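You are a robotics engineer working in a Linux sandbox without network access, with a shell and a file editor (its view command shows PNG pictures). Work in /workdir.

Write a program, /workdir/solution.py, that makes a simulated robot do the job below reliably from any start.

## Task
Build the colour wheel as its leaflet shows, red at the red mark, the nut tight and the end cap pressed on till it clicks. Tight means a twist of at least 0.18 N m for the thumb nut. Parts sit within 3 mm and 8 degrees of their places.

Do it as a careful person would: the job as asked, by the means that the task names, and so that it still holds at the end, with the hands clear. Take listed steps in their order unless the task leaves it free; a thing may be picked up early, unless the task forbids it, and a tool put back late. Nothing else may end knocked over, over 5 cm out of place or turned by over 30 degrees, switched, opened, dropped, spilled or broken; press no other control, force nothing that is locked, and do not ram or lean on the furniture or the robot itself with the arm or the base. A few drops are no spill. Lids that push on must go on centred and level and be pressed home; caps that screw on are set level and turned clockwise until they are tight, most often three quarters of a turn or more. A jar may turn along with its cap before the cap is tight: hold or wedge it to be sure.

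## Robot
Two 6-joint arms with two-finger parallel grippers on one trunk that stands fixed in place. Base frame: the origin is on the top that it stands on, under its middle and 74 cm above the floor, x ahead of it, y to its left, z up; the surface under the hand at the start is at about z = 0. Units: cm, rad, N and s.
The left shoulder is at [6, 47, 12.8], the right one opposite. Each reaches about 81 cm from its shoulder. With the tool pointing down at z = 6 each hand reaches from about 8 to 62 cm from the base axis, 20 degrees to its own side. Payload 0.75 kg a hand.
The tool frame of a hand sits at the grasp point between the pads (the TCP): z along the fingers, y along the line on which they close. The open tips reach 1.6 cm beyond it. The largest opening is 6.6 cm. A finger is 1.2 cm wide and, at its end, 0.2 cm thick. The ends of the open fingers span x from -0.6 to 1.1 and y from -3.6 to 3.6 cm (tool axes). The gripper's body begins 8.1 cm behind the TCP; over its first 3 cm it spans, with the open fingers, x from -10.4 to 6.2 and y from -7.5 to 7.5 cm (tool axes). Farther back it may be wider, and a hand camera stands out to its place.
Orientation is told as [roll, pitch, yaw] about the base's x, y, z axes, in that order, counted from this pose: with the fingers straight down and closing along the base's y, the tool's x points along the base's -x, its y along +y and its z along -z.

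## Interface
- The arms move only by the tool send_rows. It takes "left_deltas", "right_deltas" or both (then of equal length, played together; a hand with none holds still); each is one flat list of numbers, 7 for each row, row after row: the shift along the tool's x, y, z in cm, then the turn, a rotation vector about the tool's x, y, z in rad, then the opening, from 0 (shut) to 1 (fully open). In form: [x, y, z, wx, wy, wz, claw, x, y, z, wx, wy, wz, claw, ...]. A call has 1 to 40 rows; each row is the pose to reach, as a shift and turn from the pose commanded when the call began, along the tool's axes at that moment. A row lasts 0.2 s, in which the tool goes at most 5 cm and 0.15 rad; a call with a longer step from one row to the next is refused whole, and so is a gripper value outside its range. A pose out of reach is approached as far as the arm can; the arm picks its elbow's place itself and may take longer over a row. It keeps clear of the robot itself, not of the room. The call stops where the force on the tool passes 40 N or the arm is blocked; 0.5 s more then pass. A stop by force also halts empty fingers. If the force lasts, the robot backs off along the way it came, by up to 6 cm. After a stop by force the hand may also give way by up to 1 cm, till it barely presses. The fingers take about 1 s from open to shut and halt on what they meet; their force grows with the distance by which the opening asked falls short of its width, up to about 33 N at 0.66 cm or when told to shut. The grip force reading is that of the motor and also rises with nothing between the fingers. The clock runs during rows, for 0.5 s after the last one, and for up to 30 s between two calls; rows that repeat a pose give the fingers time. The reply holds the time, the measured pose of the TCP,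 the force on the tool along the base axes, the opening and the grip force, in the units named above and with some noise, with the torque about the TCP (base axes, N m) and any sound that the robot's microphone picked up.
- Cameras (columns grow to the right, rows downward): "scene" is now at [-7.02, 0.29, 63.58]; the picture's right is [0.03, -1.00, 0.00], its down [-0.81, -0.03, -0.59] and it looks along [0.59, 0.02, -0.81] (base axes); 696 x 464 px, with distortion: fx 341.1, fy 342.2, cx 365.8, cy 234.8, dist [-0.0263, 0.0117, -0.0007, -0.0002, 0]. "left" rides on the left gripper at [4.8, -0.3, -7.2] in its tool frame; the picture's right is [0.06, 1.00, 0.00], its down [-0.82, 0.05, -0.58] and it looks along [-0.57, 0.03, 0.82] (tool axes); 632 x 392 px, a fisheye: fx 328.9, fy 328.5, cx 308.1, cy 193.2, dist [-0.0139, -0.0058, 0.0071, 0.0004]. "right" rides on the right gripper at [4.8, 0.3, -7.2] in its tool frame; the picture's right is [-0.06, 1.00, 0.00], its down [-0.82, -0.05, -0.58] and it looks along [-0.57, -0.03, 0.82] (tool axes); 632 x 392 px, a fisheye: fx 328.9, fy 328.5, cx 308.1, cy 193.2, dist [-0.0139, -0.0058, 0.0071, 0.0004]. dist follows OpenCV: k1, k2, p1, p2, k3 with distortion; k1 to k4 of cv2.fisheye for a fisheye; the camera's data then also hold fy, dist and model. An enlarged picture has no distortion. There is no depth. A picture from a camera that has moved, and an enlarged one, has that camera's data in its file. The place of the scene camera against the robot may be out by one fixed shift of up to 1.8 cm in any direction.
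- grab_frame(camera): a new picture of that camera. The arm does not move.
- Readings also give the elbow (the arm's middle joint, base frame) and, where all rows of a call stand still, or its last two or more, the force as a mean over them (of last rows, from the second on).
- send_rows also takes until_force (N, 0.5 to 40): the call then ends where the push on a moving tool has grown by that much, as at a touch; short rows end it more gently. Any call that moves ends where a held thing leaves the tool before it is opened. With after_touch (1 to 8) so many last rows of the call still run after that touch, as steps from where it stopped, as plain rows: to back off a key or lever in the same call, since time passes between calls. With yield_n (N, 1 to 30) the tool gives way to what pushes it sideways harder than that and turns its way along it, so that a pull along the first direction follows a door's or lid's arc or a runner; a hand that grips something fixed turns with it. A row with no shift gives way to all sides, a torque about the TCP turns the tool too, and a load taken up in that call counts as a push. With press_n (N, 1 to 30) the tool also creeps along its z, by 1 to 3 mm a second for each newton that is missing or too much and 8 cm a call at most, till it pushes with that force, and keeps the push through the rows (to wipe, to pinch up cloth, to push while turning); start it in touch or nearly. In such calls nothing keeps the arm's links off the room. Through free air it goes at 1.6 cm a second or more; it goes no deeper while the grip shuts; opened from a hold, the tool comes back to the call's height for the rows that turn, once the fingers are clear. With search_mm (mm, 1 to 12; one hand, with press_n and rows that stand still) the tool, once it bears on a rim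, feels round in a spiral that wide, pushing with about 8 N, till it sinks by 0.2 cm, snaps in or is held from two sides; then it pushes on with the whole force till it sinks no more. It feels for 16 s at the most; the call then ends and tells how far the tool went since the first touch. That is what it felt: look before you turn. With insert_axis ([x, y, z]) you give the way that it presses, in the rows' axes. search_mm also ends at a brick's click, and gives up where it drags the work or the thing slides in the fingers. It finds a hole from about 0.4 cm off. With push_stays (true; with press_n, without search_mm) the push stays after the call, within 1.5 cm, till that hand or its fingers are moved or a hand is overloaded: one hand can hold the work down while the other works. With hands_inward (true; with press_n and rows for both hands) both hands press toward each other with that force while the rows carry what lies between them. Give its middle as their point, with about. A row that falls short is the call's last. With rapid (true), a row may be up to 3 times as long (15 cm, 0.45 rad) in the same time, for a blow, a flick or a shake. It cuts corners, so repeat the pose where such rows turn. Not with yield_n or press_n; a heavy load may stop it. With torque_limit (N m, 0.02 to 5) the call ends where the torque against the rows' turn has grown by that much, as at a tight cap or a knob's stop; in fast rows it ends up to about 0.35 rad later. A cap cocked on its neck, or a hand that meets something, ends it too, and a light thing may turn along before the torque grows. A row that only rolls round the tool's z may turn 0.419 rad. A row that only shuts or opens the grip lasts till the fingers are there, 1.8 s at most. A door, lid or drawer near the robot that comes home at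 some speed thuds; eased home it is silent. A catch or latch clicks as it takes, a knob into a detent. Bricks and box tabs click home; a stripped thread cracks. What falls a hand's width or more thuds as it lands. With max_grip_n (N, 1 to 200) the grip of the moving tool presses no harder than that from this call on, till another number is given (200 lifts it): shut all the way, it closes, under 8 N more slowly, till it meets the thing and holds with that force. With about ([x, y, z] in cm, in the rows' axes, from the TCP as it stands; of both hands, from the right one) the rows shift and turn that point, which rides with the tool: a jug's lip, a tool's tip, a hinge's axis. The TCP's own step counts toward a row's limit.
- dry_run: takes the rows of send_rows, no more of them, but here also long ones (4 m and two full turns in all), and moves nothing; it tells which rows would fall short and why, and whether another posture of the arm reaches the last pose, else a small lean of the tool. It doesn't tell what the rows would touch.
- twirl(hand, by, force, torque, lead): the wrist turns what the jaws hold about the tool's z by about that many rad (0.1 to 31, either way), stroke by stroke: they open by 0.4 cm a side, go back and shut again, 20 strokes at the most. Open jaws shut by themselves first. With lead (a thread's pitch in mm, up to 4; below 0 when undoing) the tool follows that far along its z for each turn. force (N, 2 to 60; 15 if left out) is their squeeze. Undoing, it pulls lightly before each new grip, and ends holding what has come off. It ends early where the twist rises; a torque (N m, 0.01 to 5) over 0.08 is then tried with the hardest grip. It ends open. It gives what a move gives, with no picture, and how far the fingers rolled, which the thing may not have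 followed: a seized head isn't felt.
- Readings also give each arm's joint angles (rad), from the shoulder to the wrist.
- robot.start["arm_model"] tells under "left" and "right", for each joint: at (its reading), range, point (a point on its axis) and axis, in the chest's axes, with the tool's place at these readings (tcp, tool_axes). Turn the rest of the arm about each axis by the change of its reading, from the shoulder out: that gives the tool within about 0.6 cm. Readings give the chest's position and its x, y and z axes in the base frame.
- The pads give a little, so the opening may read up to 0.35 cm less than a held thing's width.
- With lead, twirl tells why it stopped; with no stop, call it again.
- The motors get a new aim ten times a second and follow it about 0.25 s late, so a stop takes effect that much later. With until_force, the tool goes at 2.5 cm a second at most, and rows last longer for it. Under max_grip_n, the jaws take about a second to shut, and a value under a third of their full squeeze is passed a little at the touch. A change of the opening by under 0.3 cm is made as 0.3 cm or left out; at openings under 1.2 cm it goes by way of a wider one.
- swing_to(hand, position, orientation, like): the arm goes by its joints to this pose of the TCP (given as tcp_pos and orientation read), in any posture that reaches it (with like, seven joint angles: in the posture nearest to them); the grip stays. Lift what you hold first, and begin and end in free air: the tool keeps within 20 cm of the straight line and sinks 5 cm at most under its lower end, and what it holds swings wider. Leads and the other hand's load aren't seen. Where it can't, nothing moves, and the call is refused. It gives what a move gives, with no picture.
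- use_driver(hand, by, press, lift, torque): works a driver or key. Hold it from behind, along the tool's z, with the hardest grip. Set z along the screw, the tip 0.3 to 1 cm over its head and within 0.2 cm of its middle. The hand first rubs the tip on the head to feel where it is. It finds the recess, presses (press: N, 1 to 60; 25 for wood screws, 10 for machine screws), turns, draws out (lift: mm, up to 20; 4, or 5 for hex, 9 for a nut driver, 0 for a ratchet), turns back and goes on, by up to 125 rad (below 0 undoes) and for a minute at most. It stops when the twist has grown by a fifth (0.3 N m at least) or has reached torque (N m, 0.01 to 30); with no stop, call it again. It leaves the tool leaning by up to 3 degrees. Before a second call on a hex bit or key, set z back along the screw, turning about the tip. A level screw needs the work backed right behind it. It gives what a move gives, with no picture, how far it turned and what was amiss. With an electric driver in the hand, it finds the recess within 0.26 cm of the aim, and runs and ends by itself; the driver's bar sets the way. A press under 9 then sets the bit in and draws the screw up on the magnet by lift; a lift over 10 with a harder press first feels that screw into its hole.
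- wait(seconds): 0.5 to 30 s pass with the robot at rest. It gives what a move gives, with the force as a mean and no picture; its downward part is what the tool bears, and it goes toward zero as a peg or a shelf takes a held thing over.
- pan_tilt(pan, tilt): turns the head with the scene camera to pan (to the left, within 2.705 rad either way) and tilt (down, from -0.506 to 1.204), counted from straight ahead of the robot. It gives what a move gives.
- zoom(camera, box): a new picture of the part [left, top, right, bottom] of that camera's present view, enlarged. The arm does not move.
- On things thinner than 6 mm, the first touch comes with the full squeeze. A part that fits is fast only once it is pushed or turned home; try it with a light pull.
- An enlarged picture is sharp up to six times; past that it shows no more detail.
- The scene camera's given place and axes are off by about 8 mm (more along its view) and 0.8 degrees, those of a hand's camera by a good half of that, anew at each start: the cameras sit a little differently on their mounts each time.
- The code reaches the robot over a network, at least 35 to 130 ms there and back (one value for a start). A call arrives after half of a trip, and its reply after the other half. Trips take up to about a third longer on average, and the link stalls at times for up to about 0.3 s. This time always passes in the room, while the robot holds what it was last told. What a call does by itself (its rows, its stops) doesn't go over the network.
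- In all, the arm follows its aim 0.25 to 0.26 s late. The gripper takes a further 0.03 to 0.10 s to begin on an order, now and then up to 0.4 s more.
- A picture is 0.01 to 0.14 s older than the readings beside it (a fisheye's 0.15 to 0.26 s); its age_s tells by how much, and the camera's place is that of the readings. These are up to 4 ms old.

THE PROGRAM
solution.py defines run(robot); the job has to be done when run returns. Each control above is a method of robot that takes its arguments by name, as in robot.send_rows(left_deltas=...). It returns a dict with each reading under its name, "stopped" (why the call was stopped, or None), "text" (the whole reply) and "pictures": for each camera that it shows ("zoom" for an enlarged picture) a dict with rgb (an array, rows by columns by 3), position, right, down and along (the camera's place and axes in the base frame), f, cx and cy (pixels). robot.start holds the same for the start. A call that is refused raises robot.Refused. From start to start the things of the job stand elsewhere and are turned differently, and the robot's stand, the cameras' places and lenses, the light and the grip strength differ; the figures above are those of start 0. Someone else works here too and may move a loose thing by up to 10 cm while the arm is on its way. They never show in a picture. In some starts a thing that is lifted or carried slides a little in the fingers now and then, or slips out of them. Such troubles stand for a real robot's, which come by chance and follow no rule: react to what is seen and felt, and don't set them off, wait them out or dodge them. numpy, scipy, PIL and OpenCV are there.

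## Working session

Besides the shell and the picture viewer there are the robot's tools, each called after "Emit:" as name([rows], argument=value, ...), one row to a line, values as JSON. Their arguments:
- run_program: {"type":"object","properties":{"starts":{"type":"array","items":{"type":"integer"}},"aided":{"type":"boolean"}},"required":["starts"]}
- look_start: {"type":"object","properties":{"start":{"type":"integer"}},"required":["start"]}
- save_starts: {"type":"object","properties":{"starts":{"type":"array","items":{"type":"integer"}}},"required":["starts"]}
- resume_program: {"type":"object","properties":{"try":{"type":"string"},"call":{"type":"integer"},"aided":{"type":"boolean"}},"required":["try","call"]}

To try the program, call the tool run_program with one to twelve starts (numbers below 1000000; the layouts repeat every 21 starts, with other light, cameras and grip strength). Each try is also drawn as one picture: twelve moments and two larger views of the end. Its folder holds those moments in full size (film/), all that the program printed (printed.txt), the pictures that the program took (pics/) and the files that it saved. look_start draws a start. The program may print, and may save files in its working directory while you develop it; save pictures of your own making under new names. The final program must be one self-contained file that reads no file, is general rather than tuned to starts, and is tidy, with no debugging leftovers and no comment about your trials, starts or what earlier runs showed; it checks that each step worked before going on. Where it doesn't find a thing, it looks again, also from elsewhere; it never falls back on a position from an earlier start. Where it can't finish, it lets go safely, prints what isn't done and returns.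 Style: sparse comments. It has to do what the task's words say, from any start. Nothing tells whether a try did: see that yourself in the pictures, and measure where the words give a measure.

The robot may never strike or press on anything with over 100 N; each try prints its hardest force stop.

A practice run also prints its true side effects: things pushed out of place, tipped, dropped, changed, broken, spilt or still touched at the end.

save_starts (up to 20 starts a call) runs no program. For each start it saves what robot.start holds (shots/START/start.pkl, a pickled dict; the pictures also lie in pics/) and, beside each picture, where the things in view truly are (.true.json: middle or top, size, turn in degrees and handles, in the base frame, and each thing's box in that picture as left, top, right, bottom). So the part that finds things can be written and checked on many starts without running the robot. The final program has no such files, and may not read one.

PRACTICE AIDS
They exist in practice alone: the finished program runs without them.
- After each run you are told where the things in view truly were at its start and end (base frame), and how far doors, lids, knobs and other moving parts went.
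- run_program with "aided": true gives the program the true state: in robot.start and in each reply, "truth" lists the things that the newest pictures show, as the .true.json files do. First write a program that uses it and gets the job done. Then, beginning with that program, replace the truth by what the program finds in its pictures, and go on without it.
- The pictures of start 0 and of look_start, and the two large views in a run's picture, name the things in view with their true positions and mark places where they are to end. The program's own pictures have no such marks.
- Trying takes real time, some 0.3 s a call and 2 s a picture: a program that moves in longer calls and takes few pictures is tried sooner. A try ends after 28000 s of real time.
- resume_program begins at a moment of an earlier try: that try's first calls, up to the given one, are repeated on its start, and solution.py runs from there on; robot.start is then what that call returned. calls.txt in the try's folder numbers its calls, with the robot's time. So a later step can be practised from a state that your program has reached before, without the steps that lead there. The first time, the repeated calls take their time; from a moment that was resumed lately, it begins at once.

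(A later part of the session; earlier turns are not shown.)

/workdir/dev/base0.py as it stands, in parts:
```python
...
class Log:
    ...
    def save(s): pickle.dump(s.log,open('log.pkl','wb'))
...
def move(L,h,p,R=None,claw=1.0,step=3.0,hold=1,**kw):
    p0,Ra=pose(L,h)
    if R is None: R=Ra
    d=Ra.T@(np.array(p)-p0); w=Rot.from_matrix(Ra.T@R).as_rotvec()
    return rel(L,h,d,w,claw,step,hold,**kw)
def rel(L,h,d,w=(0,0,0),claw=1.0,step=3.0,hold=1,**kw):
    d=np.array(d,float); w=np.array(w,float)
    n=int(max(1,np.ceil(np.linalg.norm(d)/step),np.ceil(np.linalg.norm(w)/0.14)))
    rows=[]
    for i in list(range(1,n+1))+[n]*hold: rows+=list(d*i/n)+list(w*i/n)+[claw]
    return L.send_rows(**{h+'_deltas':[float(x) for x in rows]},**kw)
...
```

View /tmp/a.png

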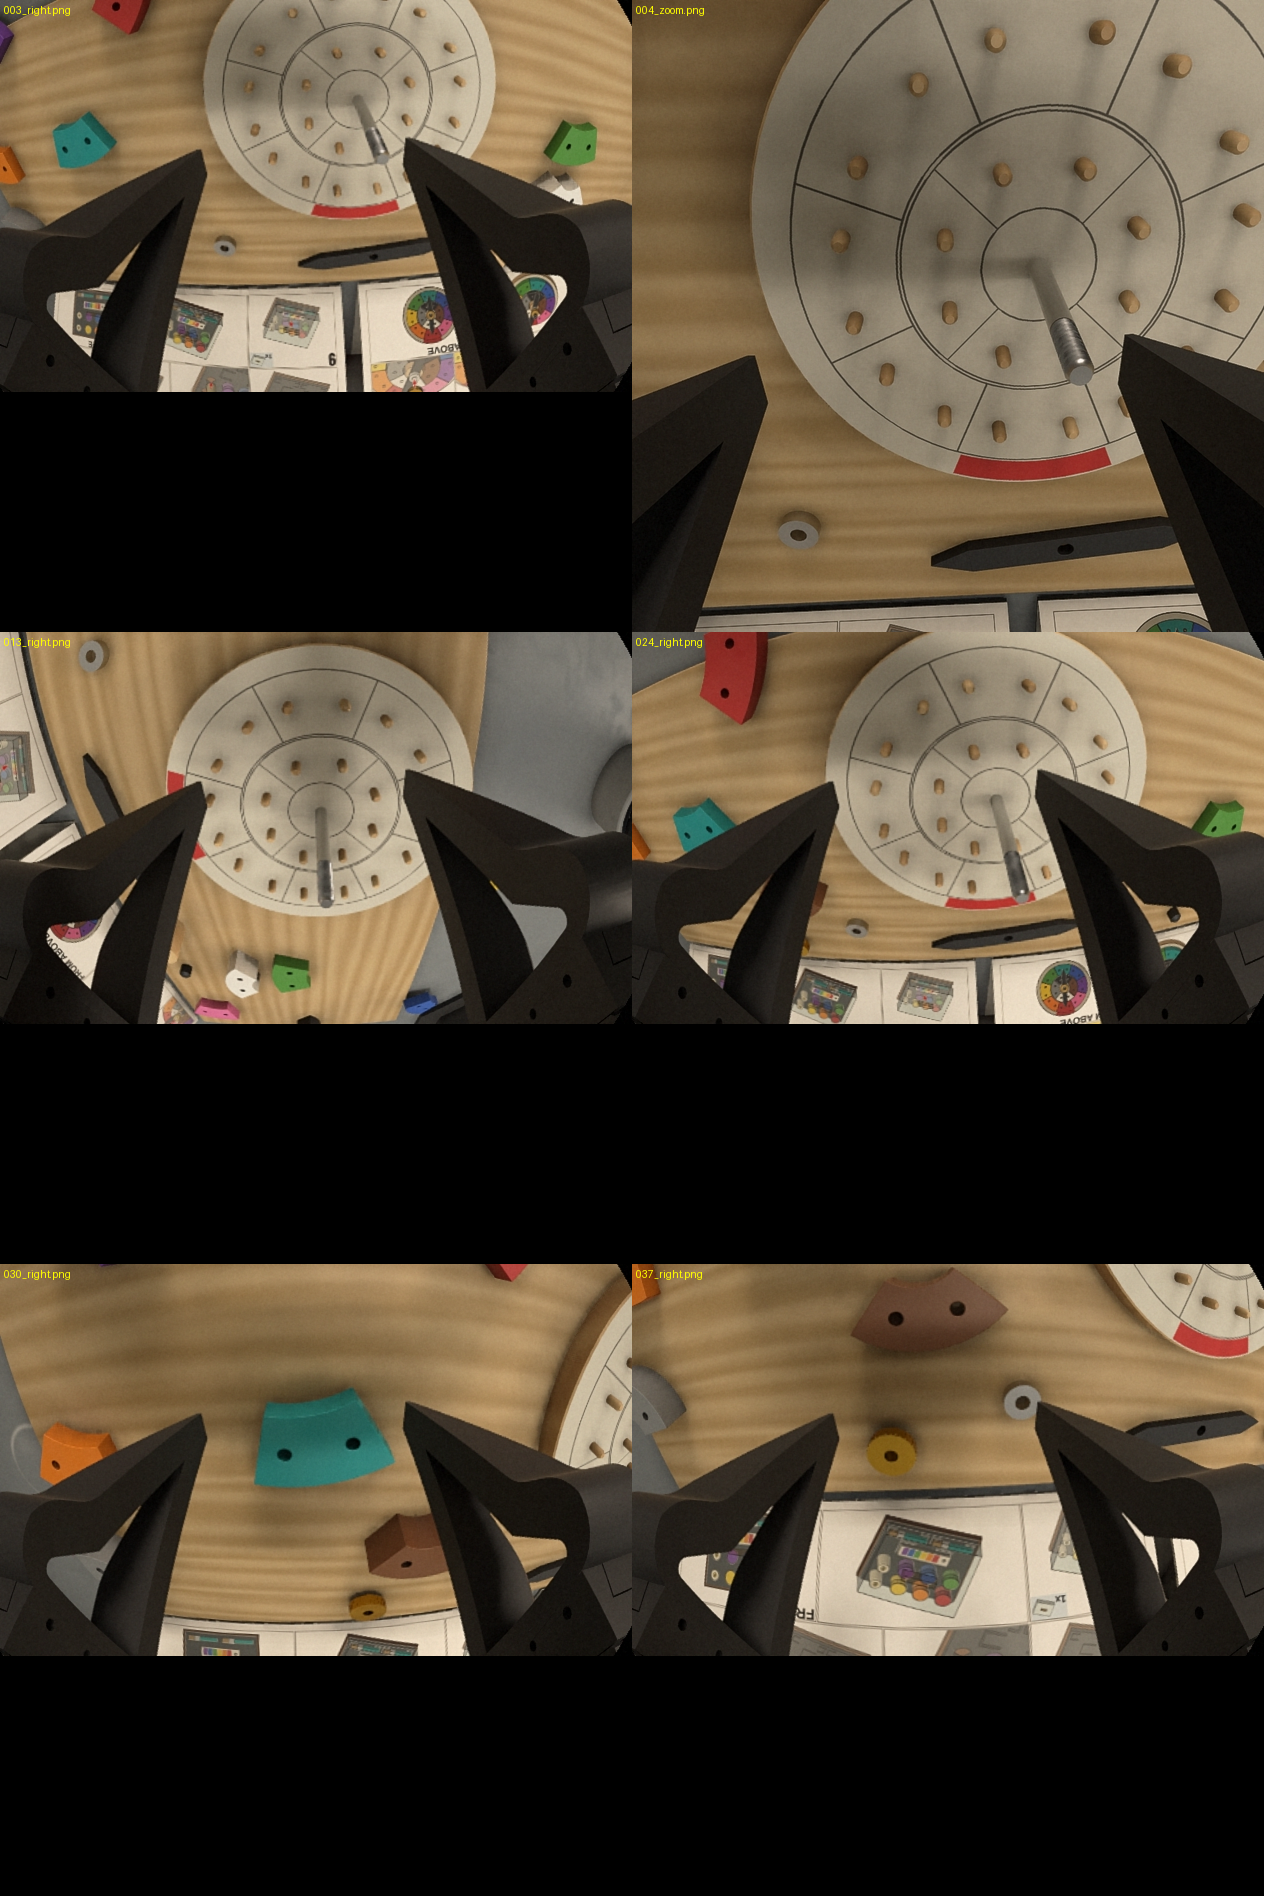

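```bash
cd /workdir/dev; cat > g0.py <<'EOF'
import numpy as np, cv2, json, pickle
from scipy.spatial.transform import Rotation as Rot
from scipy.optimize import least_squares
from PIL import Image
def load(path):
    d=json.load(open(path+'.json')); d['rgb']=np.array(Image.open(path+'.png').convert('RGB')); return d
class View:
    def __init__(s,p):
        s.rgb=p['rgb']; s.f=np.array([p['f'],p.get('fy',p['f'])]); s.c=np.array([p['cx'],p['cy']]); s.model=p.get('model'); s.k=p.get('dist')
        R=np.array([p['right'],p['down'],p['along']]).T; u,_,v=np.linalg.svd(R)
        s.T=np.eye(4); s.T[:3,:3]=u@v; s.T[:3,3]=p['position']
        s.img=s.rgb.astype(np.float32)
    def project(s,P):
        z=np.maximum(P[...,2:],1e-3); xy=P[...,:2]/z
        if s.model=='fisheye':
            r=np.linalg.norm(P[...,:2],axis=-1,keepdims=True)+1e-9; t=np.arctan2(r,P[...,2:]); k=s.k; t2=t*t
            xy=P[...,:2]/r*t*(1+t2*(k[0]+t2*(k[1]+t2*(k[2]+t2*k[3]))))
        elif s.model:
            k=s.k; x,y=xy[...,0],xy[...,1]; r2=np.minimum(x*x+y*y,4); g=1+r2*(k[0]+r2*(k[1]+r2*k[4]))
            xy=np.stack([x*g+2*k[2]*x*y+k[3]*(r2+2*x*x),y*g+k[2]*(r2+2*y*y)+2*k[3]*x*y],-1)
        return xy*s.f+s.c
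    def sample(s,uv,img=None):
        img=s.img if img is None else img
        return cv2.remap(img,uv[...,0].astype(np.float32),uv[...,1].astype(np.float32),cv2.INTER_LINEAR,borderMode=cv2.BORDER_REPLICATE)
def tf(T,P): return P@T[:3,:3].T+T[:3,3]
def se(x):
    T=np.eye(4); T[:3,3]=x[:3]; T[:3,:3]=Rot.from_rotvec(x[3:6]).as_matrix(); return T
inv=np.linalg.inv
def pol(r,a,z=0):
    r,a,z=np.broadcast_arrays(r,a,z); return np.stack([r*np.cos(a),r*np.sin(a),z],-1).astype(float)
EOF
cat > m1.py <<'EOF'
from g0 import *
v=View(load('../runs/001_start0/pics/008_zoom'))
# hand-picked: post foot, radial line ends on the outer circle
pts={22.5:(274,86),-22.5:(423,89),-67.5:(535,178),-112.5:(543,309),-157.5:(425,411),157.5:(256,408),112.5:(146,301),67.5:(160,171)}
P=np.array([pol(9.4,np.radians(a)) for a in pts]+[[0,0,0]]); U=np.array(list(pts.values())+[(345,238)])
r=least_squares(lambda x:(v.project(tf(inv(v.T)@se(x),P))-U).ravel(),[34,0,2,0,0,0])
print(r.x,np.abs(r.fun).max())
T=inv(v.T)@se(r.x)
g=np.arange(-12,12,0.025); X,Y=np.meshgrid(g,g)
top=v.sample(v.project(tf(T,np.stack([-Y,-X,0*X],-1))))
Image.fromarray(top.astype(np.uint8)).save('/tmp/a.png')
a=np.radians(np.arange(0,360,1.0)); rr=np.arange(1.5,11.5,0.02)
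prof=np.median(v.sample(v.project(tf(T,pol(rr[None],a[:,None])))),0)
gr=prof.mean(1)
for i in range(3,len(rr)-3):
    if gr[i]==gr[i-3:i+4].min() and gr[i]<np.median(gr)-10: print(round(rr[i],2),gr[i])
print([(round(r,2),int(p)) for r,p in zip(rr,prof[:,2]) if 10.3<r<11.1][::2])
EOF
python3 m1.py
```

```text
[ 3.51542754e+01  4.29815358e-01  1.97628021e+00 -1.08390727e-02
 -9.02350648e-03  2.10249089e-03] 1.3887585851809945
2.18 91.975586
3.84 137.72346
5.3 89.56787
5.46 91.197754
9.42 84.67838
11.06 95.82389
[(np.float64(10.3), 133), (np.float64(10.34), 133), (np.float64(10.38), 133), (np.float64(10.42), 133), (np.float64(10.46), 133), (np.float64(10.5), 133), (np.float64(10.54), 133), (np.float64(10.58), 133), (np.float64(10.62), 133), (np.float64(10.66), 133), (np.float64(10.7), 132), (np.float64(10.74), 133), (np.float64(10.78), 136), (np.float64(10.82), 127), (np.float64(10.86), 95), (np.float64(10.9), 80), (np.float64(10.94), 70), (np.float64(10.98), 66), (np.float64(11.02), 64), (np.float64(11.06), 61)]
```

View /tmp/a.png

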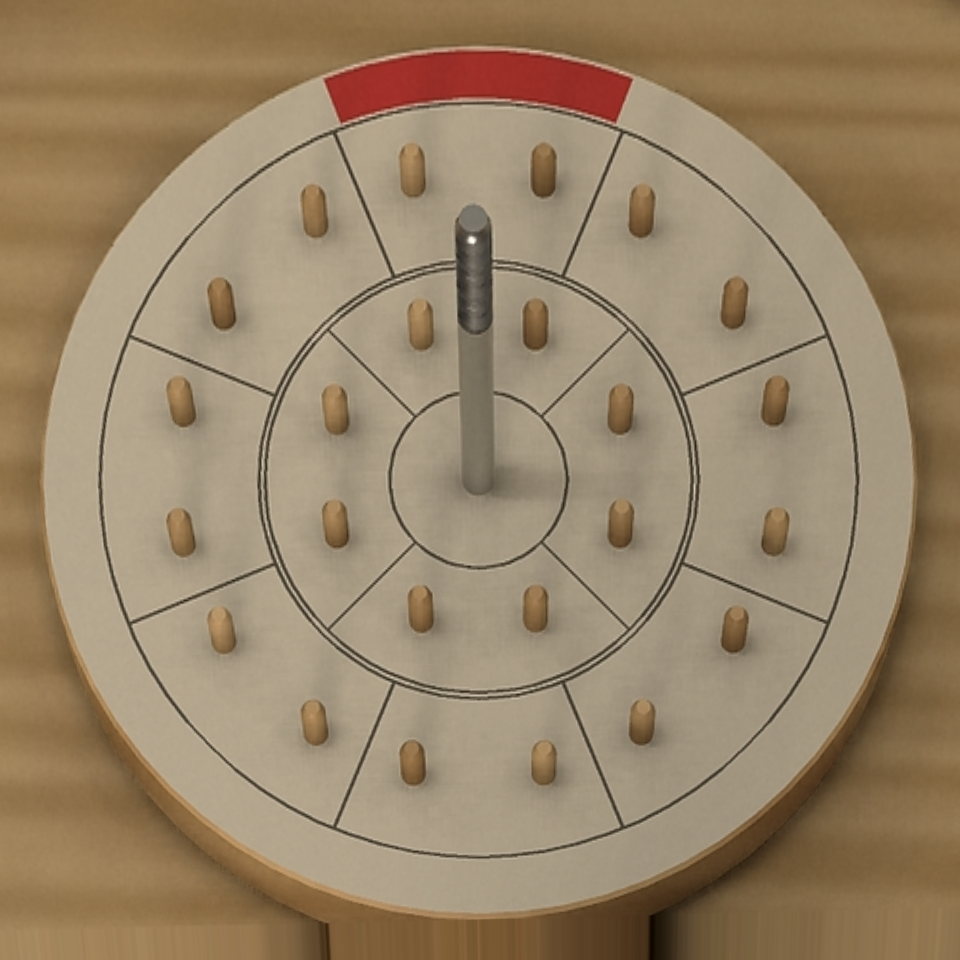

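```bash
cd /workdir/dev; cat > m2.py <<'EOF'
from g0 import *
import sys
def wheel_model(g):
    r1,r2,r3,r4,rim=g
    P=[];D=[];K=[]
    for r,n,k in ((r1,24,1),((r2+r3)/2,60,2),(r4,100,1),(rim,100,0)):
        a=np.arange(n)*2*np.pi/n
        P.append(pol(r,a));D.append(pol(1,a+np.pi/2));K+=[k]*n
    for a in np.radians(np.arange(8)*45+22.5):
        r=np.linspace(5.8,9.1,10);P.append(pol(r,a));D.append(pol(r*0+1,a));K+=[1]*10
    for a in np.radians(np.arange(4)*90+45):
        r=np.linspace(2.5,5,8);P.append(pol(r,a));D.append(pol(r*0+1,a));K+=[1]*8
    return np.vstack(P),np.vstack(D),np.array(K)
def profiles(v,T,P,D,K,span):
    uv=v.project(tf(T,P)); t=v.project(tf(T,P+0.01*D))-uv; t/=np.linalg.norm(t,axis=1,keepdims=True)+1e-12; n=t[:,::-1]*[1,-1]
    s=np.arange(-span-4,span+4.01,0.5)
    L=np.log(v.img+20)
    I=sum(v.sample(uv[:,None]+s[None,:,None]*n[:,None]+o*t[:,None],L) for o in (-1,0,1))/3
    m=len(s); c=slice(8,m-8); sh=lambda k:I[:,8+k:m-8+k]
    step=np.linalg.norm(sh(2)-sh(-2),axis=-1)
    r1=(np.minimum(sh(6),sh(-6))-(sh(0)+sh(1)+sh(-1))/3).mean(-1)*1.7
    r2=(np.minimum(sh(8),sh(-8))-sum(sh(k) for k in range(-4,5))/9).mean(-1)*1.7
    R=np.where(K[:,None]==0,step,np.where(K[:,None]==1,r1,r2))
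    dark=sh(0).mean(-1)<np.log(65)
    R[dark|(sh(4).mean(-1)<np.log(60))|(sh(-4).mean(-1)<np.log(60))]=0
    h,w=v.rgb.shape[:2]
    R[(uv[:,0]<3)|(uv[:,1]<3)|(uv[:,0]>w-4)|(uv[:,1]>h-4)]=0
    return uv,n,s[c],np.maximum(R,0)
def jac(v,T,P,uv,n):
    return np.stack([((v.project(tf(T@se(e*1e-4),P))-uv)*n).sum(1)/1e-4 for e in np.eye(6)],1)
def search(v,T,P,D,K,span,rng):
    from scipy.ndimage import gaussian_filter1d,maximum_filter1d
    uv,n,s,R=profiles(v,T,P,D,K,span); J=jac(v,T,P,uv,n); R=np.minimum(R/0.25,1)
    ok=R.max(1)>0; J=J[ok];R=R[ok]
    C=inv(J.T@J/len(J)/(span/3)**2+np.diag(1/np.array([1.5,1.5,1,.06,.06,.05])**2)); Lc=np.linalg.cholesky(C)
    x=np.zeros(6)
    for sc in (0.6,.4,.25,.15,.1,.06):
        w=max(1,span*sc*0.5); Rb=gaussian_filter1d(maximum_filter1d(R,int(w*2)|1,axis=1),w,axis=1)
        X=x+rng.normal(size=(1500,6))@Lc.T*sc; X[0]=x
        idx=np.clip(np.rint((X@J.T+span)*2).astype(int),0,len(s)-1)
        S=Rb[np.arange(len(J)),idx].sum(1); x=X[np.argsort(-S)[:10]].mean(0)
    return T@se(x)
def match(v,T,P,D,K,span):
    uv,n,s,R=profiles(v,T,P,D,K,span)
    j=np.clip(np.argmax(R*np.exp(-0.5*(s/span)**2),1),1,len(s)-2); i=np.arange(len(P))
    a,b,c=R[i,j-1],R[i,j],R[i,j+1]
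    off=s[j]+0.5*np.clip(0.5*(a-c)/np.minimum(a-2*b+c,-1e-6),-1,1)
    return uv,n,off,np.clip((b-0.05)/0.15,0,1)
def fit(v,T,P,D,K,spans=(6,4,3,2)):
    for span in spans:
        uv,n,off,w0=match(v,T,P,D,K,span); J=jac(v,T,P,uv,n); x=np.zeros(6)
        for it in range(6):
            w=w0/(1+((off-J@x)/(span/6))**2); x=np.linalg.solve(J.T@(J*w[:,None]),J.T@(w*off))
        T=T@se(x)
    e=off-J@x
    return T,(w0*(abs(e)<.7)).sum(),np.median(abs(e[w0>.5]))
if __name__=='__main__':
    g=[2.2,5.3,5.47,9.42,10.85]; P,D,K=wheel_model(g); rng=np.random.default_rng(0)
    log=pickle.load(open('../runs/003_start0/log.pkl','rb'))
    k=0; out=[]
    for n,kw,r in log:
        if n in('grab_frame','zoom'):
            k+=1
            if k>14: break
            v=View(list(r['pictures'].values())[0]); best=None
            for tr in range(8):
                T=inv(v.T)@se(np.array([34.5,0.3,2.2,0,0,0])+rng.normal(size=6)*[.7,.7,.2,0,0,0])
                for sp in (40,20): T=search(v,T,P,D,K,sp,rng)
                res=fit(v,T,P,D,K)
                if best is None or res[1]>best[1]: best=res
            T,sc,e=best; W=v.T@T; out.append((v,T))
            print(n,np.round(W[:3,3],2),np.round(np.degrees(Rot.from_matrix(W[:3,:3]).as_rotvec()),2),round(sc),round(e,2))
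    pickle.dump(out,open('/tmp/fits.pkl','wb'))
EOF
time python3 m2.py
```

```text
grab_frame [3.295e+01 1.000e-02 1.930e+00] [-0.08  0.5  -0.06] 287 0.09
zoom [32.98  0.04  1.96] [ 0.06  0.32 -0.01] 231 0.12
grab_frame [3.294e+01 1.000e-02 1.960e+00] [-0.03  0.52  0.02] 280 0.08
zoom [32.98  0.04  1.97] [ 0.05  0.26 -0.02] 213 0.13
grab_frame [32.83  0.55  2.04] [0.11 0.33 0.26] 280 0.11
zoom [32.83  0.57  2.03] [0.16 0.32 0.29] 211 0.22
grab_frame [32.51  0.99  2.07] [ 0.44  0.25 -0.02] 318 0.09
zoom [32.48  1.05  2.05] [ 0.57  0.3  -0.06] 310 0.2
grab_frame [32.52 -0.36  1.95] [ 0.01  0.68 -0.16] 184 0.09
zoom [32.57 -0.35  2.  ] [ 0.13  0.6  -0.07] 134 0.19
grab_frame [31.98 -0.4   2.02] [ 0.04  0.93 -0.33] 179 0.09
zoom [32.   -0.41  2.07] [ 0.4   0.92 -0.18] 131 0.19
grab_frame [32.96 -0.05  1.98] [-0.16  0.5   0.05] 294 0.1
zoom [ 3.301e+01 -2.000e-02  1.980e+00] [-0.11  0.39  0.02] 224 0.19
real	0m21.355s
user	0m35.676s
sys	0m4.323s
```

```bash
cd /workdir/dev; cat > m3.py <<'EOF'
from m2 import *
import copy
np.set_printoptions(suppress=True,precision=3,linewidth=150)
out=pickle.load(open('/tmp/fits.pkl','rb'))
g0=np.array([2.2,5.3,5.47,9.42,10.85])
for sel,name in ((out[0::2],'fish'),(out[1::2],'zoom')):
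    obs=[]
    P,D,K=wheel_model(g0)
    for v,T in sel:
        uv,n,off,w=match(v,T,P,D,K,2); obs.append((uv+n*off[:,None],n,w*(abs(off)<1)))
    def res(x,free):
        g=g0+[x[0],x[1],x[1],0,x[2]]; P,D,K=wheel_model(g); r=[]
        for i,(v,T) in enumerate(sel):
            u=copy.copy(v)
            if free: u.f=v.f*(1+x[3:5]); u.c=v.c+x[5:7]
            q,n,w=obs[i]; r.append(((u.project(tf(T@se(x[7+6*i:13+6*i]),P))-q)*n).sum(1)*w)
        return np.concatenate(r+[x[3:7]*1e-3])
    for free in (0,1):
        r=least_squares(res,np.zeros(7+6*len(sel)),args=(free,),loss='soft_l1',f_scale=0.2)
        print(name,free,r.cost,r.x[:7])
        for i,(v,T) in enumerate(sel[:3]):
            W=v.T@T@se(r.x[7+6*i:13+6*i]); print('   ',W[:3,3],np.degrees(Rot.from_matrix(W[:3,:3]).as_rotvec()))
EOF
OMP_NUM_THREADS=1 python3 m3.py
```

```text
fish 0 19.03691505869498 [ 0.008  0.003  0.     0.     0.    -0.     0.   ]
    [32.95   0.012  1.929] [-0.085  0.482 -0.062]
    [32.945  0.006  1.954] [-0.025  0.488  0.017]
    [32.83   0.547  2.037] [0.103 0.32  0.258]
fish 1 18.87103610944458 [ 0.008  0.003  0.     0.    -0.     0.925 -0.901]
    [33.011 -0.057  1.942] [-0.202  0.33  -0.146]
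    [33.005 -0.06   1.966] [-0.143  0.331 -0.066]
    [32.915  0.544  2.051] [0.136 0.118 0.17 ]
zoom 0 27.0333645239182 [ 0.009  0.004 -0.02   0.    -0.    -0.    -0.   ]
    [32.977  0.039  1.959] [-0.037  0.263 -0.034]
    [32.981  0.044  1.977] [-0.05   0.214 -0.043]
    [32.821  0.561  2.035] [0.114 0.185 0.234]
zoom 1 26.591485719957625 [  0.009   0.004  -0.019  -0.075  -0.059  -0.407 -43.59 ]
    [33.448  0.004  4.329] [-0.158 -2.788 -0.039]
    [33.463  0.048  4.232] [-0.224 -2.755 -0.007]
    [33.126  0.872  4.215] [ 2.107 -1.998  0.273]
```

```bash
cd /workdir/dev; cat > k0.py <<'EOF'
from g0 import *
np.set_printoptions(suppress=True,precision=3,linewidth=170)
R0=np.diag([-1.,1,-1])
def rot(rpy): return Rot.from_euler('xyz',rpy).as_matrix()@R0
IDX=[0,1,3,4,5,6]
class Kin:
    def __init__(s,start,h):
        m=start['arm_model'][h]; C=np.array(start['chest axes']).T; o=np.array(start['chest position'])
        s.at=np.array(m['at'])[IDX]; s.pt=np.array(m['point'])[IDX]@C.T+o; s.ax=np.array(m['axis'])[IDX]@C.T; s.ax/=np.linalg.norm(s.ax,axis=1,keepdims=True)
        s.T0=np.eye(4); s.T0[:3,:3]=Rot.from_matrix(C@np.array(m['tool_axes']).T).as_matrix(); s.T0[:3,3]=C@m['tcp']+o
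    def fk(s,q):
        T=np.eye(4); ax=[];pt=[]
        for a,p,d in zip(s.ax,s.pt,q-s.at):
            ax.append(T[:3,:3]@a); pt.append(tf(T,p))
            M=np.eye(4); M[:3,:3]=Rot.from_rotvec(a*d).as_matrix(); M[:3,3]=p-M[:3,:3]@p; T=T@M
        T=T@s.T0; ax=np.array(ax)
        return T,np.vstack([np.cross(ax,T[:3,3]-np.array(pt)).T,ax.T])
    def ik(s,G,q):
        q=np.array(q,float)
        for i in range(30):
            T,J=s.fk(q); e=np.r_[G[:3,3]-T[:3,3],Rot.from_matrix(G[:3,:3]@T[:3,:3].T).as_rotvec()]
            d=np.linalg.solve(J,e); q+=d*min(1,0.3/max(abs(d).max(),1e-9))
            if abs(d).max()<1e-6: break
        return q
def rd(r,h):
    T=np.eye(4); T[:3,:3]=rot(r[h+'_orientation']); T[:3,3]=r[h+'_tcp_pos']; return T,np.array(r[h+'_joint angles'])[IDX]
if __name__=='__main__':
    log=pickle.load(open('../runs/003_start0/log.pkl','rb')); h='right'
    K=Kin(log[0][2],h); T,q=rd(log[0][2],h)
    cmd=T.copy(); cmd[:3,:3]=R0; cmd[:3,3]+=[0.2,0.2,0.5]
    for n,kw,r in log:
        if n in('start','send_rows'):
            T,q=rd(r,h); F,J=K.fk(q)
            if n!='start': cmd=cmd@se(np.array(kw[h+'_deltas'][-7:-1]))
            qc=K.ik(cmd,q)
            tau=J.T@np.r_[np.array(r[h+'_ft_force'])/100,r[h+'_wrist_torque']]
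            print(F[:3,3]-T[:3,3],(qc-q)*1000,tau)
EOF
python3 k0.py
```

```text
[ 0.003 -0.005 -0.039] [  1.02   -0.102 -18.378   0.495  -1.422   2.688] [-0.085 -0.112 -0.15  -0.061 -0.013  0.   ]
[-0.002  0.02  -0.015] [  5.915   8.478 -46.157  -5.107   9.518   6.657] [ 0.16   0.845  2.955  0.102  2.192 -0.059]
[-0.087  0.032 -0.095] [ -5.632  -2.289 -13.867   1.648  -1.401  -4.093] [-0.054 -1.386 -0.979 -0.076 -0.08   0.089]
[-0.009  0.022 -0.044] [ -6.056 -11.505 -20.281  -0.909   5.451  -4.567] [ 0.33  -0.753 -2.391  0.167 -1.664  0.069]
[ 0.012  0.02  -0.017] [ -7.174 -12.23  -32.699   1.302  11.374  -5.481] [ 0.857  0.219 -1.272  0.344 -1.211  0.06 ]
[-0.049  0.021  0.032] [ -8.795 -11.076 -43.697   2.431  11.68   -3.181] [0.02  1.475 1.045 0.021 0.099 0.05 ]
[-0.029  0.011  0.034] [  0.894 -17.723 -22.983  -0.227   7.439   7.301] [-0.254 -0.054 -2.776 -0.189 -2.244 -0.092]
[ 0.034 -0.016  0.028] [  2.255 -17.341 -23.695   0.999   7.991   4.98 ] [ 0.088  0.054 -1.511  0.058 -1.354 -0.06 ]
[0.021 0.018 0.003] [  0.861  -1.703 -29.347  -0.982   0.878  -2.017] [-0.217  0.292  1.419 -0.129  0.951  0.071]
[ 0.005  0.031 -0.031] [-11.185 -12.415  -8.121  -0.614  -0.657  -4.796] [ 0.073 -0.316 -2.006  0.061 -1.11   0.059]
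[-0.    -0.035 -0.065] [-12.377   7.242 -24.568  -0.644  -9.032  -8.94 ] [0.276 0.522 2.364 0.249 1.36  0.071]
[-0.011  0.001 -0.056] [ -3.236   4.034 -30.946  -5.323  -1.825   1.511] [0.596 0.939 3.073 0.296 1.85  0.09 ]
[ 0.015 -0.054  0.016] [ -2.767   7.313 -38.891  -2.284   2.163  -1.28 ] [-0.541  0.674  2.708 -0.136  1.801  0.071]
```

```bash
cd /workdir/dev; cat > e2.py <<'EOF'
def run(robot):
    L=Log(robot)
    try:
        move(L,'left',[30,32,24],rot([0,0,0]))
        L.zoom(camera='scene',box=[270,110,470,330])
        for h,sg in (('right',-1),('left',1)):
            move(L,h,[28,sg*6,20],rot([0,0,0]))
            for p,y in [([32,sg*5,14],0),([32,sg*5,14],-sg*0.8),([32,sg*5,14],-sg*1.57),([32,sg*5,14],-sg*2.6),([32,sg*5,14],sg*0.8),([29,sg*4,13],0)]:
                move(L,h,p,rot([0,0,y]),hold=2); L.grab_frame(camera=h)
            if h=='right':
              for ax in range(3):
                for i,sn in enumerate([1]*8+[-1]*14+[1]*6):
                    d=np.zeros(3); d[ax]=0.2*sn
                    rel(L,h,d,hold=1)
                    if i%4==3: L.grab_frame(camera=h)
            move(L,h,[30,sg*32,24],rot([0,0,0]))
    finally:
        L.save()
EOF
cat base0.py e2.py > ../solution.py
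```

```text
(no output)
```

Emit:
run_program(starts=[1,2,3])

```text
start 1: the program ran to its end; ended at 129 s after 135 calls; force stops 0; side effects: none; picture: runs/004_start1/film.png
truly, at the start (base frame, cm): red colour block middle [13.9, -8.6, 0.8], turned -101.0 degrees; orange colour block middle [33.3, -44.5, 1.7], turned -17.0 degrees; yellow colour block middle [18.5, 16.8, 1.3], turned 1.0 degrees; green colour block middle [45.2, 35.9, 1.7], turned -16.0 degrees; teal colour block middle [33.5, -28.7, 1.7], turned -82.0 degrees; blue colour block middle [12.7, 2.3, 0.8], turned 67.0 degrees; purple colour block middle [21.7, -38.4, 1.7], turned -131.0 degrees; pink colour block middle [33.6, 37.9, 1.7], turned 144.0 degrees; white shade block middle [41.9, 17.3, 2.3], turned -96.0 degrees; grey shade block middle [48.9, -37.5, 2.3], turned 146.0 degrees; black shade block middle [43.4, 27.6, 2.3], turned 48.0 degrees; brown shade block middle [41.9, -26.7, 2.3], turned -83.0 degrees; wooden hub middle [34.4, -19.7, 2.8], turned 152.0 degrees; pointer middle [46.6, -6.6, 1.3], turned 98.0 degrees; steel collar middle [51.6, -13.6, 1.3], turned -165.0 degrees; thumb nut middle [49.7, -25.2, 1.6], turned -90.0 degrees
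truly, at the end (base frame, cm): red colour block middle [13.9, -8.6, 0.8], turned -101.0 degrees; orange colour block middle [33.3, -44.5, 1.7], turned -17.0 degrees; yellow colour block middle [18.5, 16.8, 1.3], turned 1.0 degrees; green colour block middle [45.2, 35.9, 1.7], turned -16.0 degrees; teal colour block middle [33.5, -28.7, 1.7], turned -82.0 degrees; blue colour block middle [12.7, 2.3, 0.8], turned 67.0 degrees; purple colour block middle [21.7, -38.4, 1.7], turned -131.0 degrees; pink colour block middle [33.6, 37.9, 1.7], turned 144.0 degrees; white shade block middle [41.9, 17.3, 2.3], turned -96.0 degrees; grey shade block middle [48.9, -37.5, 2.3], turned 146.0 degrees; black shade block middle [43.4, 27.6, 2.3], turned 48.0 degrees; brown shade block middle [41.9, -26.7, 2.3], turned -83.0 degrees; wooden hub middle [34.4, -19.7, 2.8], turned 152.0 degrees; pointer middle [46.6, -6.6, 1.3], turned 98.0 degrees; steel collar middle [51.6, -13.6, 1.3], turned -165.0 degrees; thumb nut middle [49.7, -25.2, 1.6], turned -90.0 degrees

start 2: the program ran to its end; ended at 121 s after 135 calls; force stops 0; side effects: none; picture: runs/004_start2/film.png
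truly, at the start (base frame, cm): red colour block middle [19.4, -24.8, 1.4], turned -110.0 degrees; orange colour block middle [33.7, -46.9, 1.7], turned 9.0 degrees; yellow colour block middle [5.4, 13.2, 0.8], turned 22.0 degrees; green colour block middle [33.2, 27.8, 1.7], turned -85.0 degrees; teal colour block middle [33.5, -28.7, 1.7], turned -82.0 degrees; blue colour block middle [2.8, 28.9, 0.8], turned -90.0 degrees; purple colour block middle [19.8, -37.8, 1.4], turned -108.0 degrees; pink colour block middle [49.0, 28.3, 1.7], turned -119.0 degrees; white shade block middle [41.9, 17.3, 2.3], turned -96.0 degrees; grey shade block middle [45.8, -32.0, 2.3], turned 159.0 degrees; black shade block middle [38.7, 39.5, 1.9], turned -142.0 degrees; brown shade block middle [41.0, -21.2, 2.3], turned 116.0 degrees; wooden hub middle [32.5, 17.7, 2.8], turned -90.0 degrees; pointer middle [49.9, -7.7, 1.3], turned -72.0 degrees; steel collar middle [49.2, -18.2, 1.3], turned -90.0 degrees; thumb nut middle [50.1, -23.0, 1.6], turned 142.0 degrees
truly, at the end (base frame, cm): red colour block middle [19.4, -24.8, 1.4], turned -110.0 degrees; orange colour block middle [33.7, -46.9, 1.7], turned 9.0 degrees; yellow colour block middle [5.4, 13.2, 0.8], turned 22.0 degrees; green colour block middle [33.2, 27.8, 1.7], turned -85.0 degrees; teal colour block middle [33.5, -28.7, 1.7], turned -82.0 degrees; blue colour block middle [2.8, 28.9, 0.8], turned -90.0 degrees; purple colour block middle [19.8, -37.8, 1.4], turned -108.0 degrees; pink colour block middle [49.0, 28.3, 1.7], turned -119.0 degrees; white shade block middle [41.9, 17.3, 2.3], turned -96.0 degrees; grey shade block middle [45.8, -32.0, 2.3], turned 159.0 degrees; black shade block middle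 [38.7, 39.5, 1.9], turned -142.0 degrees; brown shade block middle [41.0, -21.2, 2.3], turned 116.0 degrees; wooden hub middle [32.5, 17.7, 2.8], turned -90.0 degrees; pointer middle [49.9, -7.7, 1.3], turned -72.0 degrees; steel collar middle [49.2, -18.2, 1.3], turned -90.0 degrees; thumb nut middle [50.1, -23.0, 1.6], turned 142.0 degrees

start 3: the program ran to its end; ended at 123 s after 135 calls; force stops 0; side effects: none; picture: runs/004_start3/film.png
truly, at the start (base frame, cm): red colour block middle [18.9, -26.9, 1.3], turned 52.0 degrees; orange colour block middle [33.5, -40.7, 1.7], turned -100.0 degrees; yellow colour block middle [10.6, 3.9, 0.8], turned 59.0 degrees; green colour block middle [49.5, 30.4, 1.7], turned 12.0 degrees; teal colour block middle [33.5, -28.7, 1.7], turned -82.0 degrees; blue colour block middle [22.9, 29.7, 1.7], turned -71.0 degrees; purple colour block middle [25.5, -40.7, 1.7], turned -85.0 degrees; pink colour block middle [40.5, 37.5, 1.7], turned 67.0 degrees; white shade block middle [41.9, 17.3, 2.3], turned -96.0 degrees; grey shade block middle [43.5, -36.8, 2.3], turned -62.0 degrees; black shade block middle [33.7, 19.8, 2.3], turned 151.0 degrees; brown shade block middle [41.9, -26.7, 2.3], turned -83.0 degrees; wooden hub middle [49.4, 13.8, 2.8], turned 66.0 degrees; pointer middle [49.2, -4.7, 1.3], turned -87.0 degrees; steel collar middle [50.6, 6.2, 1.3], turned 93.0 degrees; thumb nut middle [50.5, -15.7, 1.6], turned -95.0 degrees
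truly, at the end (base frame, cm): red colour block middle [18.9, -26.9, 1.3], turned 52.0 degrees; orange colour block middle [33.5, -40.7, 1.7], turned -100.0 degrees; yellow colour block middle [10.6, 3.9, 0.8], turned 59.0 degrees; green colour block middle [49.5, 30.4, 1.7], turned 12.0 degrees; teal colour block middle [33.5, -28.7, 1.7], turned -82.0 degrees; blue colour block middle [22.9, 29.7, 1.7], turned -71.0 degrees; purple colour block middle [25.5, -40.7, 1.7], turned -85.0 degrees; pink colour block middle [40.5, 37.5, 1.7], turned 67.0 degrees; white shade block middle [41.9, 17.3, 2.3], turned -96.0 degrees; grey shade block middle [43.5, -36.8, 2.3], turned -62.0 degrees; black shade block middle [33.7, 19.8, 2.3], turned 151.0 degrees; brown shade block middle [41.9, -26.7, 2.3], turned -83.0 degrees; wooden hub middle [49.4, 13.8, 2.8], turned 66.0 degrees; pointer middle [49.2, -4.7, 1.3], turned -87.0 degrees; steel collar middle [50.6, 6.2, 1.3], turned 93.0 degrees; thumb nut middle [50.5, -15.7, 1.6], turned -95.0 degrees
```

```bash
ls /workdir/runs
```

```text
001_start0
003_start0
004_start1
004_start2
004_start3
```

```bash
cd /workdir/dev; cat > m4.py <<'EOF'
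from m2 import *
from k0 import *
g=[2.21,5.3,5.47,9.42,10.85]; P,D,K=wheel_model(g); rng=np.random.default_rng(0)
for run in sys.argv[1:]:
    log=pickle.load(open(f'../runs/{run}/log.pkl','rb')); out=[]; print(run); W=None
    for i,(n,kw,r) in enumerate(log):
        if n=='send_rows': last=r
        if n in('grab_frame','zoom'):
            v=View(list(r['pictures'].values())[0]); best=None
            for tr in range(12):
                T=inv(v.T)@(se(np.array([33.5,-4,2.,0,0,0])+rng.normal(size=6)*[1.2,1.2,.2,0,0,0]) if tr or W is None else W)
                for sp in (40,20): T=search(v,T,P,D,K,sp,rng)
                try: res=fit(v,T,P,D,K)
                except Exception: continue
                if best is None or res[1]>best[1]: best=res
                if best[1]>150: break
            T,sc,e=best; W=v.T@T; out.append((i,kw['camera'],v.T,T,sc))
            if len(out)<8 or len(out)>28 or len(out)%3==0:
              print(kw['camera'],np.round(W[:3,3],2),np.round(np.degrees(Rot.from_matrix(W[:3,:3]).as_rotvec()),2),round(sc),round(e,2))
    pickle.dump(out,open(f'/tmp/fits_{run}.pkl','wb'))
EOF
export OMP_NUM_THREADS=1 OPENBLAS_NUM_THREADS=1; (python3 m4.py 004_start1 004_start3 > /tmp/o1 &  python3 m4.py 004_start2 >/tmp/o2; wait); cat /tmp/o1 /tmp/o2
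```

```text
004_start1
scene [34.32 -3.72  2.83] [ 0.08 -1.02  0.62] 342 0.09
right [31.12 -4.05  3.  ] [ 2.75  1.   -2.14] 241 0.08
right [31.75 -4.39  3.  ] [ 2.44  0.83 -2.12] 234 0.11
right [32.36 -4.19  2.99] [ 2.33  0.37 -2.13] 248 0.08
right [32.74 -3.39  3.  ] [ 2.73 -0.14 -2.13] 266 0.1
right [31.88 -2.56  3.04] [ 3.46  0.07 -2.06] 238 0.11
right [31.81 -2.61  3.02] [ 3.38  0.13 -2.12] 236 0.09
right [31.79 -2.58  2.93] [ 3.39  0.16 -2.06] 254 0.11
right [31.86 -2.61  3.04] [ 3.37  0.12 -2.14] 223 0.1
right [31.83 -2.6   3.03] [ 3.44  0.13 -2.12] 238 0.09
right [31.82 -2.59  3.  ] [ 3.41  0.16 -2.09] 233 0.11
right [31.78 -2.59  2.99] [ 3.44  0.21 -2.09] 232 0.1
right [31.81 -2.68  3.  ] [ 3.4   0.21 -2.14] 231 0.11
right [31.83 -2.58  2.98] [ 3.42  0.21 -2.06] 236 0.09
left [33.46 -4.42  2.68] [ 2.88 -3.42  0.28] 245 0.11
left [33.46 -4.42  2.68] [ 2.87 -3.37  0.28] 245 0.11
left [32.79 -4.28  2.58] [ 3.   -3.01 -0.06] 268 0.13
left [32.78 -4.26  2.59] [ 3.05 -3.   -0.04] 267 0.13
left [33.3  -4.58  2.62] [ 3.01 -3.39 -0.14] 159 0.09
left [32.81 -4.64  2.44] [ 3.03 -3.09 -0.34] 207 0.09
004_start3
scene [32.77 -4.02  1.7 ] [-0.04 -0.21  0.44] 342 0.08
right [31.63 -5.12  2.47] [ 0.67  1.3  -2.37] 241 0.07
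right [32.01 -5.26  2.48] [ 0.81  1.38 -2.34] 242 0.1
right [32.18 -5.18  2.49] [ 0.63  1.89 -2.26] 240 0.07
right [32.37 -4.7   2.48] [ 0.49  1.93 -2.4 ] 260 0.09
right [31.86 -4.39  2.48] [ 0.12  1.69 -2.19] 248 0.09
right [31.89 -4.41  2.48] [ 0.11  1.63 -2.37] 247 0.1
right [31.82 -4.37  2.5 ] [ 0.11  1.63 -2.32] 261 0.1
right [31.9  -4.45  2.45] [ 0.08  1.64 -2.41] 235 0.09
right [31.85 -4.4   2.45] [ 0.08  1.66 -2.36] 250 0.09
right [31.86 -4.42  2.47] [ 0.14  1.64 -2.38] 249 0.09
right [31.85 -4.44  2.46] [ 0.11  1.67 -2.37] 249 0.09
right [31.89 -4.46  2.44] [ 0.1   1.62 -2.41] 244 0.08
right [31.83 -4.45  2.43] [ 0.1   1.63 -2.32] 252 0.11
left [33.84 -3.71  2.16] [ 1.76 -1.78  0.42] 238 0.11
left [33.83 -3.68  2.09] [ 1.85 -1.67  0.35] 239 0.09
left [33.66 -4.51  2.23] [ 1.44 -1.48  0.12] 256 0.14
left [33.67 -4.48  2.23] [ 1.43 -1.49  0.27] 258 0.14
left [33.09 -3.54  2.03] [ 3.18 -1.1   0.15] 113 0.18
left [33.33 -3.79  2.07] [ 2.01 -1.53  0.09] 204 0.1
004_start2
scene [33.37 -3.53  3.51] [0.12 0.1  0.02] 341 0.09
right [31.79 -5.22  3.46] [-1.87 -0.22 -0.92] 244 0.08
right [31.89 -5.81  3.44] [-1.92 -0.09 -0.88] 244 0.11
right [32.41 -6.11  3.45] [-2.05 -0.07 -0.9 ] 234 0.09
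right [33.12 -5.84  3.46] [-2.13 -0.1  -0.9 ] 240 0.08
right [33.1  -4.8   3.43] [-2.12 -0.22 -0.9 ] 248 0.1
right [33.08 -4.81  3.44] [-2.12 -0.25 -0.88] 246 0.1
right [33.05 -4.81  3.5 ] [-2.1  -0.27 -0.98] 259 0.1
right [33.09 -4.8   3.43] [-2.06 -0.3  -0.87] 237 0.09
right [32.98 -4.97  3.46] [-2.39 -0.09 -0.92] 250 0.09
right [33.11 -4.83  3.46] [-2.11 -0.3  -0.92] 246 0.08
right [33.11 -4.83  3.46] [-2.07 -0.3  -0.91] 250 0.1
right [33.11 -4.77  3.48] [-2.07 -0.33 -0.88] 239 0.1
right [33.13 -4.86  3.45] [-2.1  -0.32 -0.96] 251 0.09
left [32.59 -4.43  2.63] [ 1.27 -0.96 -1.37] 214 0.12
left [32.59 -4.42  2.63] [ 1.26 -0.88 -1.4 ] 215 0.1
left [32.59 -4.42  2.63] [ 1.28 -0.9  -1.38] 216 0.12
left [32.59 -4.42  2.63] [ 1.27 -0.88 -1.41] 210 0.14
left [32.59 -4.42  2.63] [ 1.27 -0.95 -1.42] 211 0.11
left [32.59 -4.42  2.63] [ 1.25 -0.94 -1.4 ] 213 0.12
```

```bash
cd /workdir/dev; cat > k1.py <<'EOF'
from k0 import *
import sys
log=pickle.load(open('../runs/004_start1/log.pkl','rb')); h='right'
K=Kin(log[0][2],h); T,q=rd(log[0][2],h)
cmd=T.copy(); cmd[:3,:3]=R0; cmd[:3,3]+=[0.2,0.2,0.5]
k=0
for n,kw,r in log:
    if n=='send_rows' and h+'_deltas' in kw:
        T,q=rd(r,h); F,J=K.fk(q); k+=1
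        cmd=cmd@se(np.array(kw[h+'_deltas'][-7:-1]))
        qc=K.ik(cmd,q)
        if k>6 and k%2: print(np.round(cmd[:3,3],2),T[:3,3],np.round(q*1000).astype(int),np.round((qc-q)*1000).astype(int),r[h+'_ft_force'])
EOF
python3 k1.py
```

```text
[30.81 -7.68 14.47] [32.03 -5.06 13.53] [ 1018   499  1166    -5  1482 -3056] [ -12 -131  178   10  -75 2641] [5.5, 8.6, 2.0]
[30.75 -8.07 14.46] [32.14 -4.97 14.05] [ 1018   499  1147    -7  1496 -3056] [ -16 -144  218   12  -96 2637] [-6.2, -10.3, -3.2]
[30.69 -8.47 14.45] [32.33 -4.62 14.09] [ 1018   517  1117    -7  1511 -3056] [ -19 -175  267   12 -118 2633] [-5.9, -10.1, -3.2]
[30.63 -8.86 14.44] [32.54 -4.25 14.09] [ 1018   534  1087    -7  1522 -3056] [ -23 -204  317   13 -136 2630] [-5.8, -10.4, -2.8]
[30.57 -9.26 14.43] [32.71 -3.94 14.11] [ 1018   550  1059    -7  1534 -3056] [ -26 -233  364   13 -155 2626] [-7.1, -10.6, -2.8]
[30.63 -8.86 14.44] [32.7  -3.93 13.76] [ 1019   552  1070    -7  1524 -3056] [ -24 -222  334   13 -138 2630] [4.9, 7.4, 2.0]
[30.69 -8.47 14.45] [32.48 -4.26 13.24] [ 1019   545  1098    -7  1511 -3058] [ -20 -203  286   12 -118 2635] [6.1, 11.2, 1.5]
[30.75 -8.07 14.46] [32.28 -4.58 13.31] [ 1019   529  1124    -7  1503 -3058] [ -17 -174  241   12 -103 2639] [5.9, 11.2, 0.8]
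[30.81 -7.68 14.47] [32.05 -4.88 13.34] [ 1019   511  1150    -7  1492 -3058] [ -13 -143  194   12  -85 2643] [6.7, 10.1, 1.1]
[30.87 -7.28 14.48] [31.81 -5.27 13.33] [ 1019   494  1180    -7  1480 -3058] [ -10 -113  144   12  -65 2646] [6.9, 9.9, 1.8]
[30.93 -6.89 14.49] [31.59 -5.63 13.39] [ 1021   478  1204    -7  1471 -3058] [  -8  -84   99   12  -48 2650] [6.3, 10.6, 1.4]
[30.99 -6.49 14.5 ] [31.39 -5.92 13.42] [ 1021   463  1229    -7  1461 -3058] [  -5  -56   52   12  -30 2653] [6.9, 9.8, 1.0]
[30.93 -6.89 14.49] [31.37 -5.9  13.63] [ 1021   463  1223    -7  1468 -3058] [  -8  -69   80   12  -45 2650] [-2.9, -5.6, -3.1]
[30.87 -7.28 14.48] [31.55 -5.61 14.14] [ 1021   466  1197    -7  1478 -3058] [ -12  -85  127   12  -63 2646] [-6.1, -8.4, -2.7]
[30.81 -7.68 14.47] [31.78 -5.25 14.05] [ 1021   485  1173    -7  1487 -3058] [ -15 -117  171   12  -80 2643] [-5.8, -8.9, -2.2]
[30.42 -7.62 14.47] [31.81 -5.21 14.09] [ 1021   485  1169    -7  1487 -3061] [  -7 -123  184   12  -83 2654] [-3.5, -4.6, -1.5]
[30.02 -7.56 14.47] [32.   -5.31 14.09] [ 1018   485  1169    -9  1487 -3061] [   4 -128  193   14  -86 2662] [-3.2, -4.7, -0.8]
[29.63 -7.5  14.46] [32.12 -5.35 14.08] [ 1016   485  1169   -10  1487 -3061] [  14 -134  201   15  -89 2670] [-1.9, -0.6, -0.6]
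[29.23 -7.44 14.46] [32.35 -5.5  14.06] [ 1009   485  1169   -12  1487 -3061] [  29 -139  209   17  -92 2678] [-0.4, -1.4, 0.5]
[29.63 -7.5  14.46] [32.39 -5.51 14.06] [ 1009   485  1168   -12  1487 -3061] [  21 -134  202   17  -89 2670] [-2.8, -3.3, -1.1]
[30.02 -7.56 14.47] [32.22 -5.37 14.08] [ 1014   487  1168   -14  1487 -3056] [   8 -130  194   19  -86 2657] [0.9, 0.2, 1.3]
[30.42 -7.62 14.47] [31.97 -5.21 14.08] [ 1021   487  1168   -14  1487 -3049] [  -7 -125  185   19  -83 2642] [-1.9, -4.4, -0.7]
[30.81 -7.68 14.47] [31.61 -5.03 14.09] [ 1028   487  1166   -14  1489 -3040] [ -22 -119  178   19  -82 2625] [-3.9, -9.7, -2.1]
[31.21 -7.74 14.47] [31.27 -4.76 14.09] [ 1037   487  1166   -14  1489 -3032] [ -39 -113  169   19  -78 2609] [-2.3, -5.3, -2.0]
[31.6  -7.8  14.47] [30.9  -4.5  14.08] [ 1045   489  1164   -14  1489 -3025] [ -55 -109  162   20  -75 2594] [-3.4, -7.8, -1.4]
[32.   -7.86 14.47] [30.59 -4.33 14.11] [ 1054   489  1162   -14  1489 -3016] [ -72 -103  155   20  -72 2577] [-4.4, -8.8, -2.4]
[31.6  -7.8  14.47] [30.59 -4.31 14.08] [ 1054   490  1162   -14  1491 -3016] [ -64 -110  164   20  -77 2585] [-3.0, -5.2, -2.0]
[31.21 -7.74 14.47] [30.87 -4.42 14.07] [ 1047   490  1161   -14  1489 -3023] [ -49 -116  174   19  -78 2600] [-1.7, -2.4, -0.9]
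[30.81 -7.68 14.47] [31.17 -4.6  14.07] [ 1040   490  1161   -14  1489 -3030] [ -34 -122  183   19  -82 2615] [-2.4, -2.1, -0.8]
[30.82 -7.67 14.07] [31.26 -4.48 14.  ] [ 1040   490  1164   -14  1478 -3030] [ -34 -120  190   19  -83 2615] [2.6, 3.9, 2.5]
[30.82 -7.66 13.67] [31.28 -4.55 13.54] [ 1040   490  1178   -14  1464 -3032] [ -34 -117  186   19  -81 2617] [1.9, 4.0, 3.2]
[30.82 -7.65 13.27] [31.31 -4.52 13.21] [ 1040   492  1189   -14  1452 -3032] [ -34 -116  184   19  -81 2616] [1.2, 3.1, 1.8]
[30.82 -7.64 12.87] [31.34 -4.5  13.  ] [ 1038   492  1194   -14  1442 -3032] [ -32 -113  188   19  -83 2616] [0.3, 2.1, 2.4]
[30.82 -7.65 13.27] [31.25 -4.7  12.97] [ 1038   492  1196   -14  1450 -3032] [ -32 -116  177   19  -79 2616] [-2.2, -3.7, -1.5]
[30.82 -7.66 13.67] [31.2  -4.8  13.13] [ 1038   492  1189   -14  1464 -3032] [ -32 -119  175   19  -81 2617] [-6.0, -6.7, -2.6]
[30.82 -7.67 14.07] [31.18 -4.83 13.35] [ 1038   492  1182   -14  1477 -3032] [ -32 -122  172   19  -82 2617] [-4.7, -6.9, -3.2]
[30.81 -7.68 14.47] [31.2  -4.79 13.75] [ 1038   492  1168   -14  1489 -3032] [ -32 -124  176   19  -82 2617] [-4.9, -6.6, -3.1]
[30.81 -7.69 14.87] [31.19 -4.89 13.87] [ 1038   492  1164   -16  1497 -3032] [ -32 -126  170   21  -78 2617] [-2.9, -5.9, -3.3]
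[30.81 -7.69 15.27] [31.18 -4.87 14.23] [ 1038   492  1152   -16  1510 -3032] [ -32 -128  172   21  -78 2617] [-4.1, -4.3, -4.1]
[30.8  -7.7  15.67] [31.22 -4.87 14.68] [ 1037   492  1138   -16  1524 -3032] [ -31 -130  176   21  -80 2617] [-4.3, -4.6, -4.7]
[30.81 -7.69 15.27] [31.33 -4.7  14.7 ] [ 1037   492  1138   -16  1513 -3032] [ -31 -128  186   21  -81 2617] [0.6, 1.4, 0.2]
[30.81 -7.69 14.87] [31.41 -4.57 14.62] [ 1037   492  1141   -16  1503 -3032] [ -31 -126  193   21  -84 2617] [2.0, 4.2, 2.3]
[30.81 -7.68 14.47] [31.4  -4.6  14.22] [ 1037   492  1154   -16  1489 -3032] [ -31 -124  190   21  -82 2617] [2.5, 5.4, 3.2]
```

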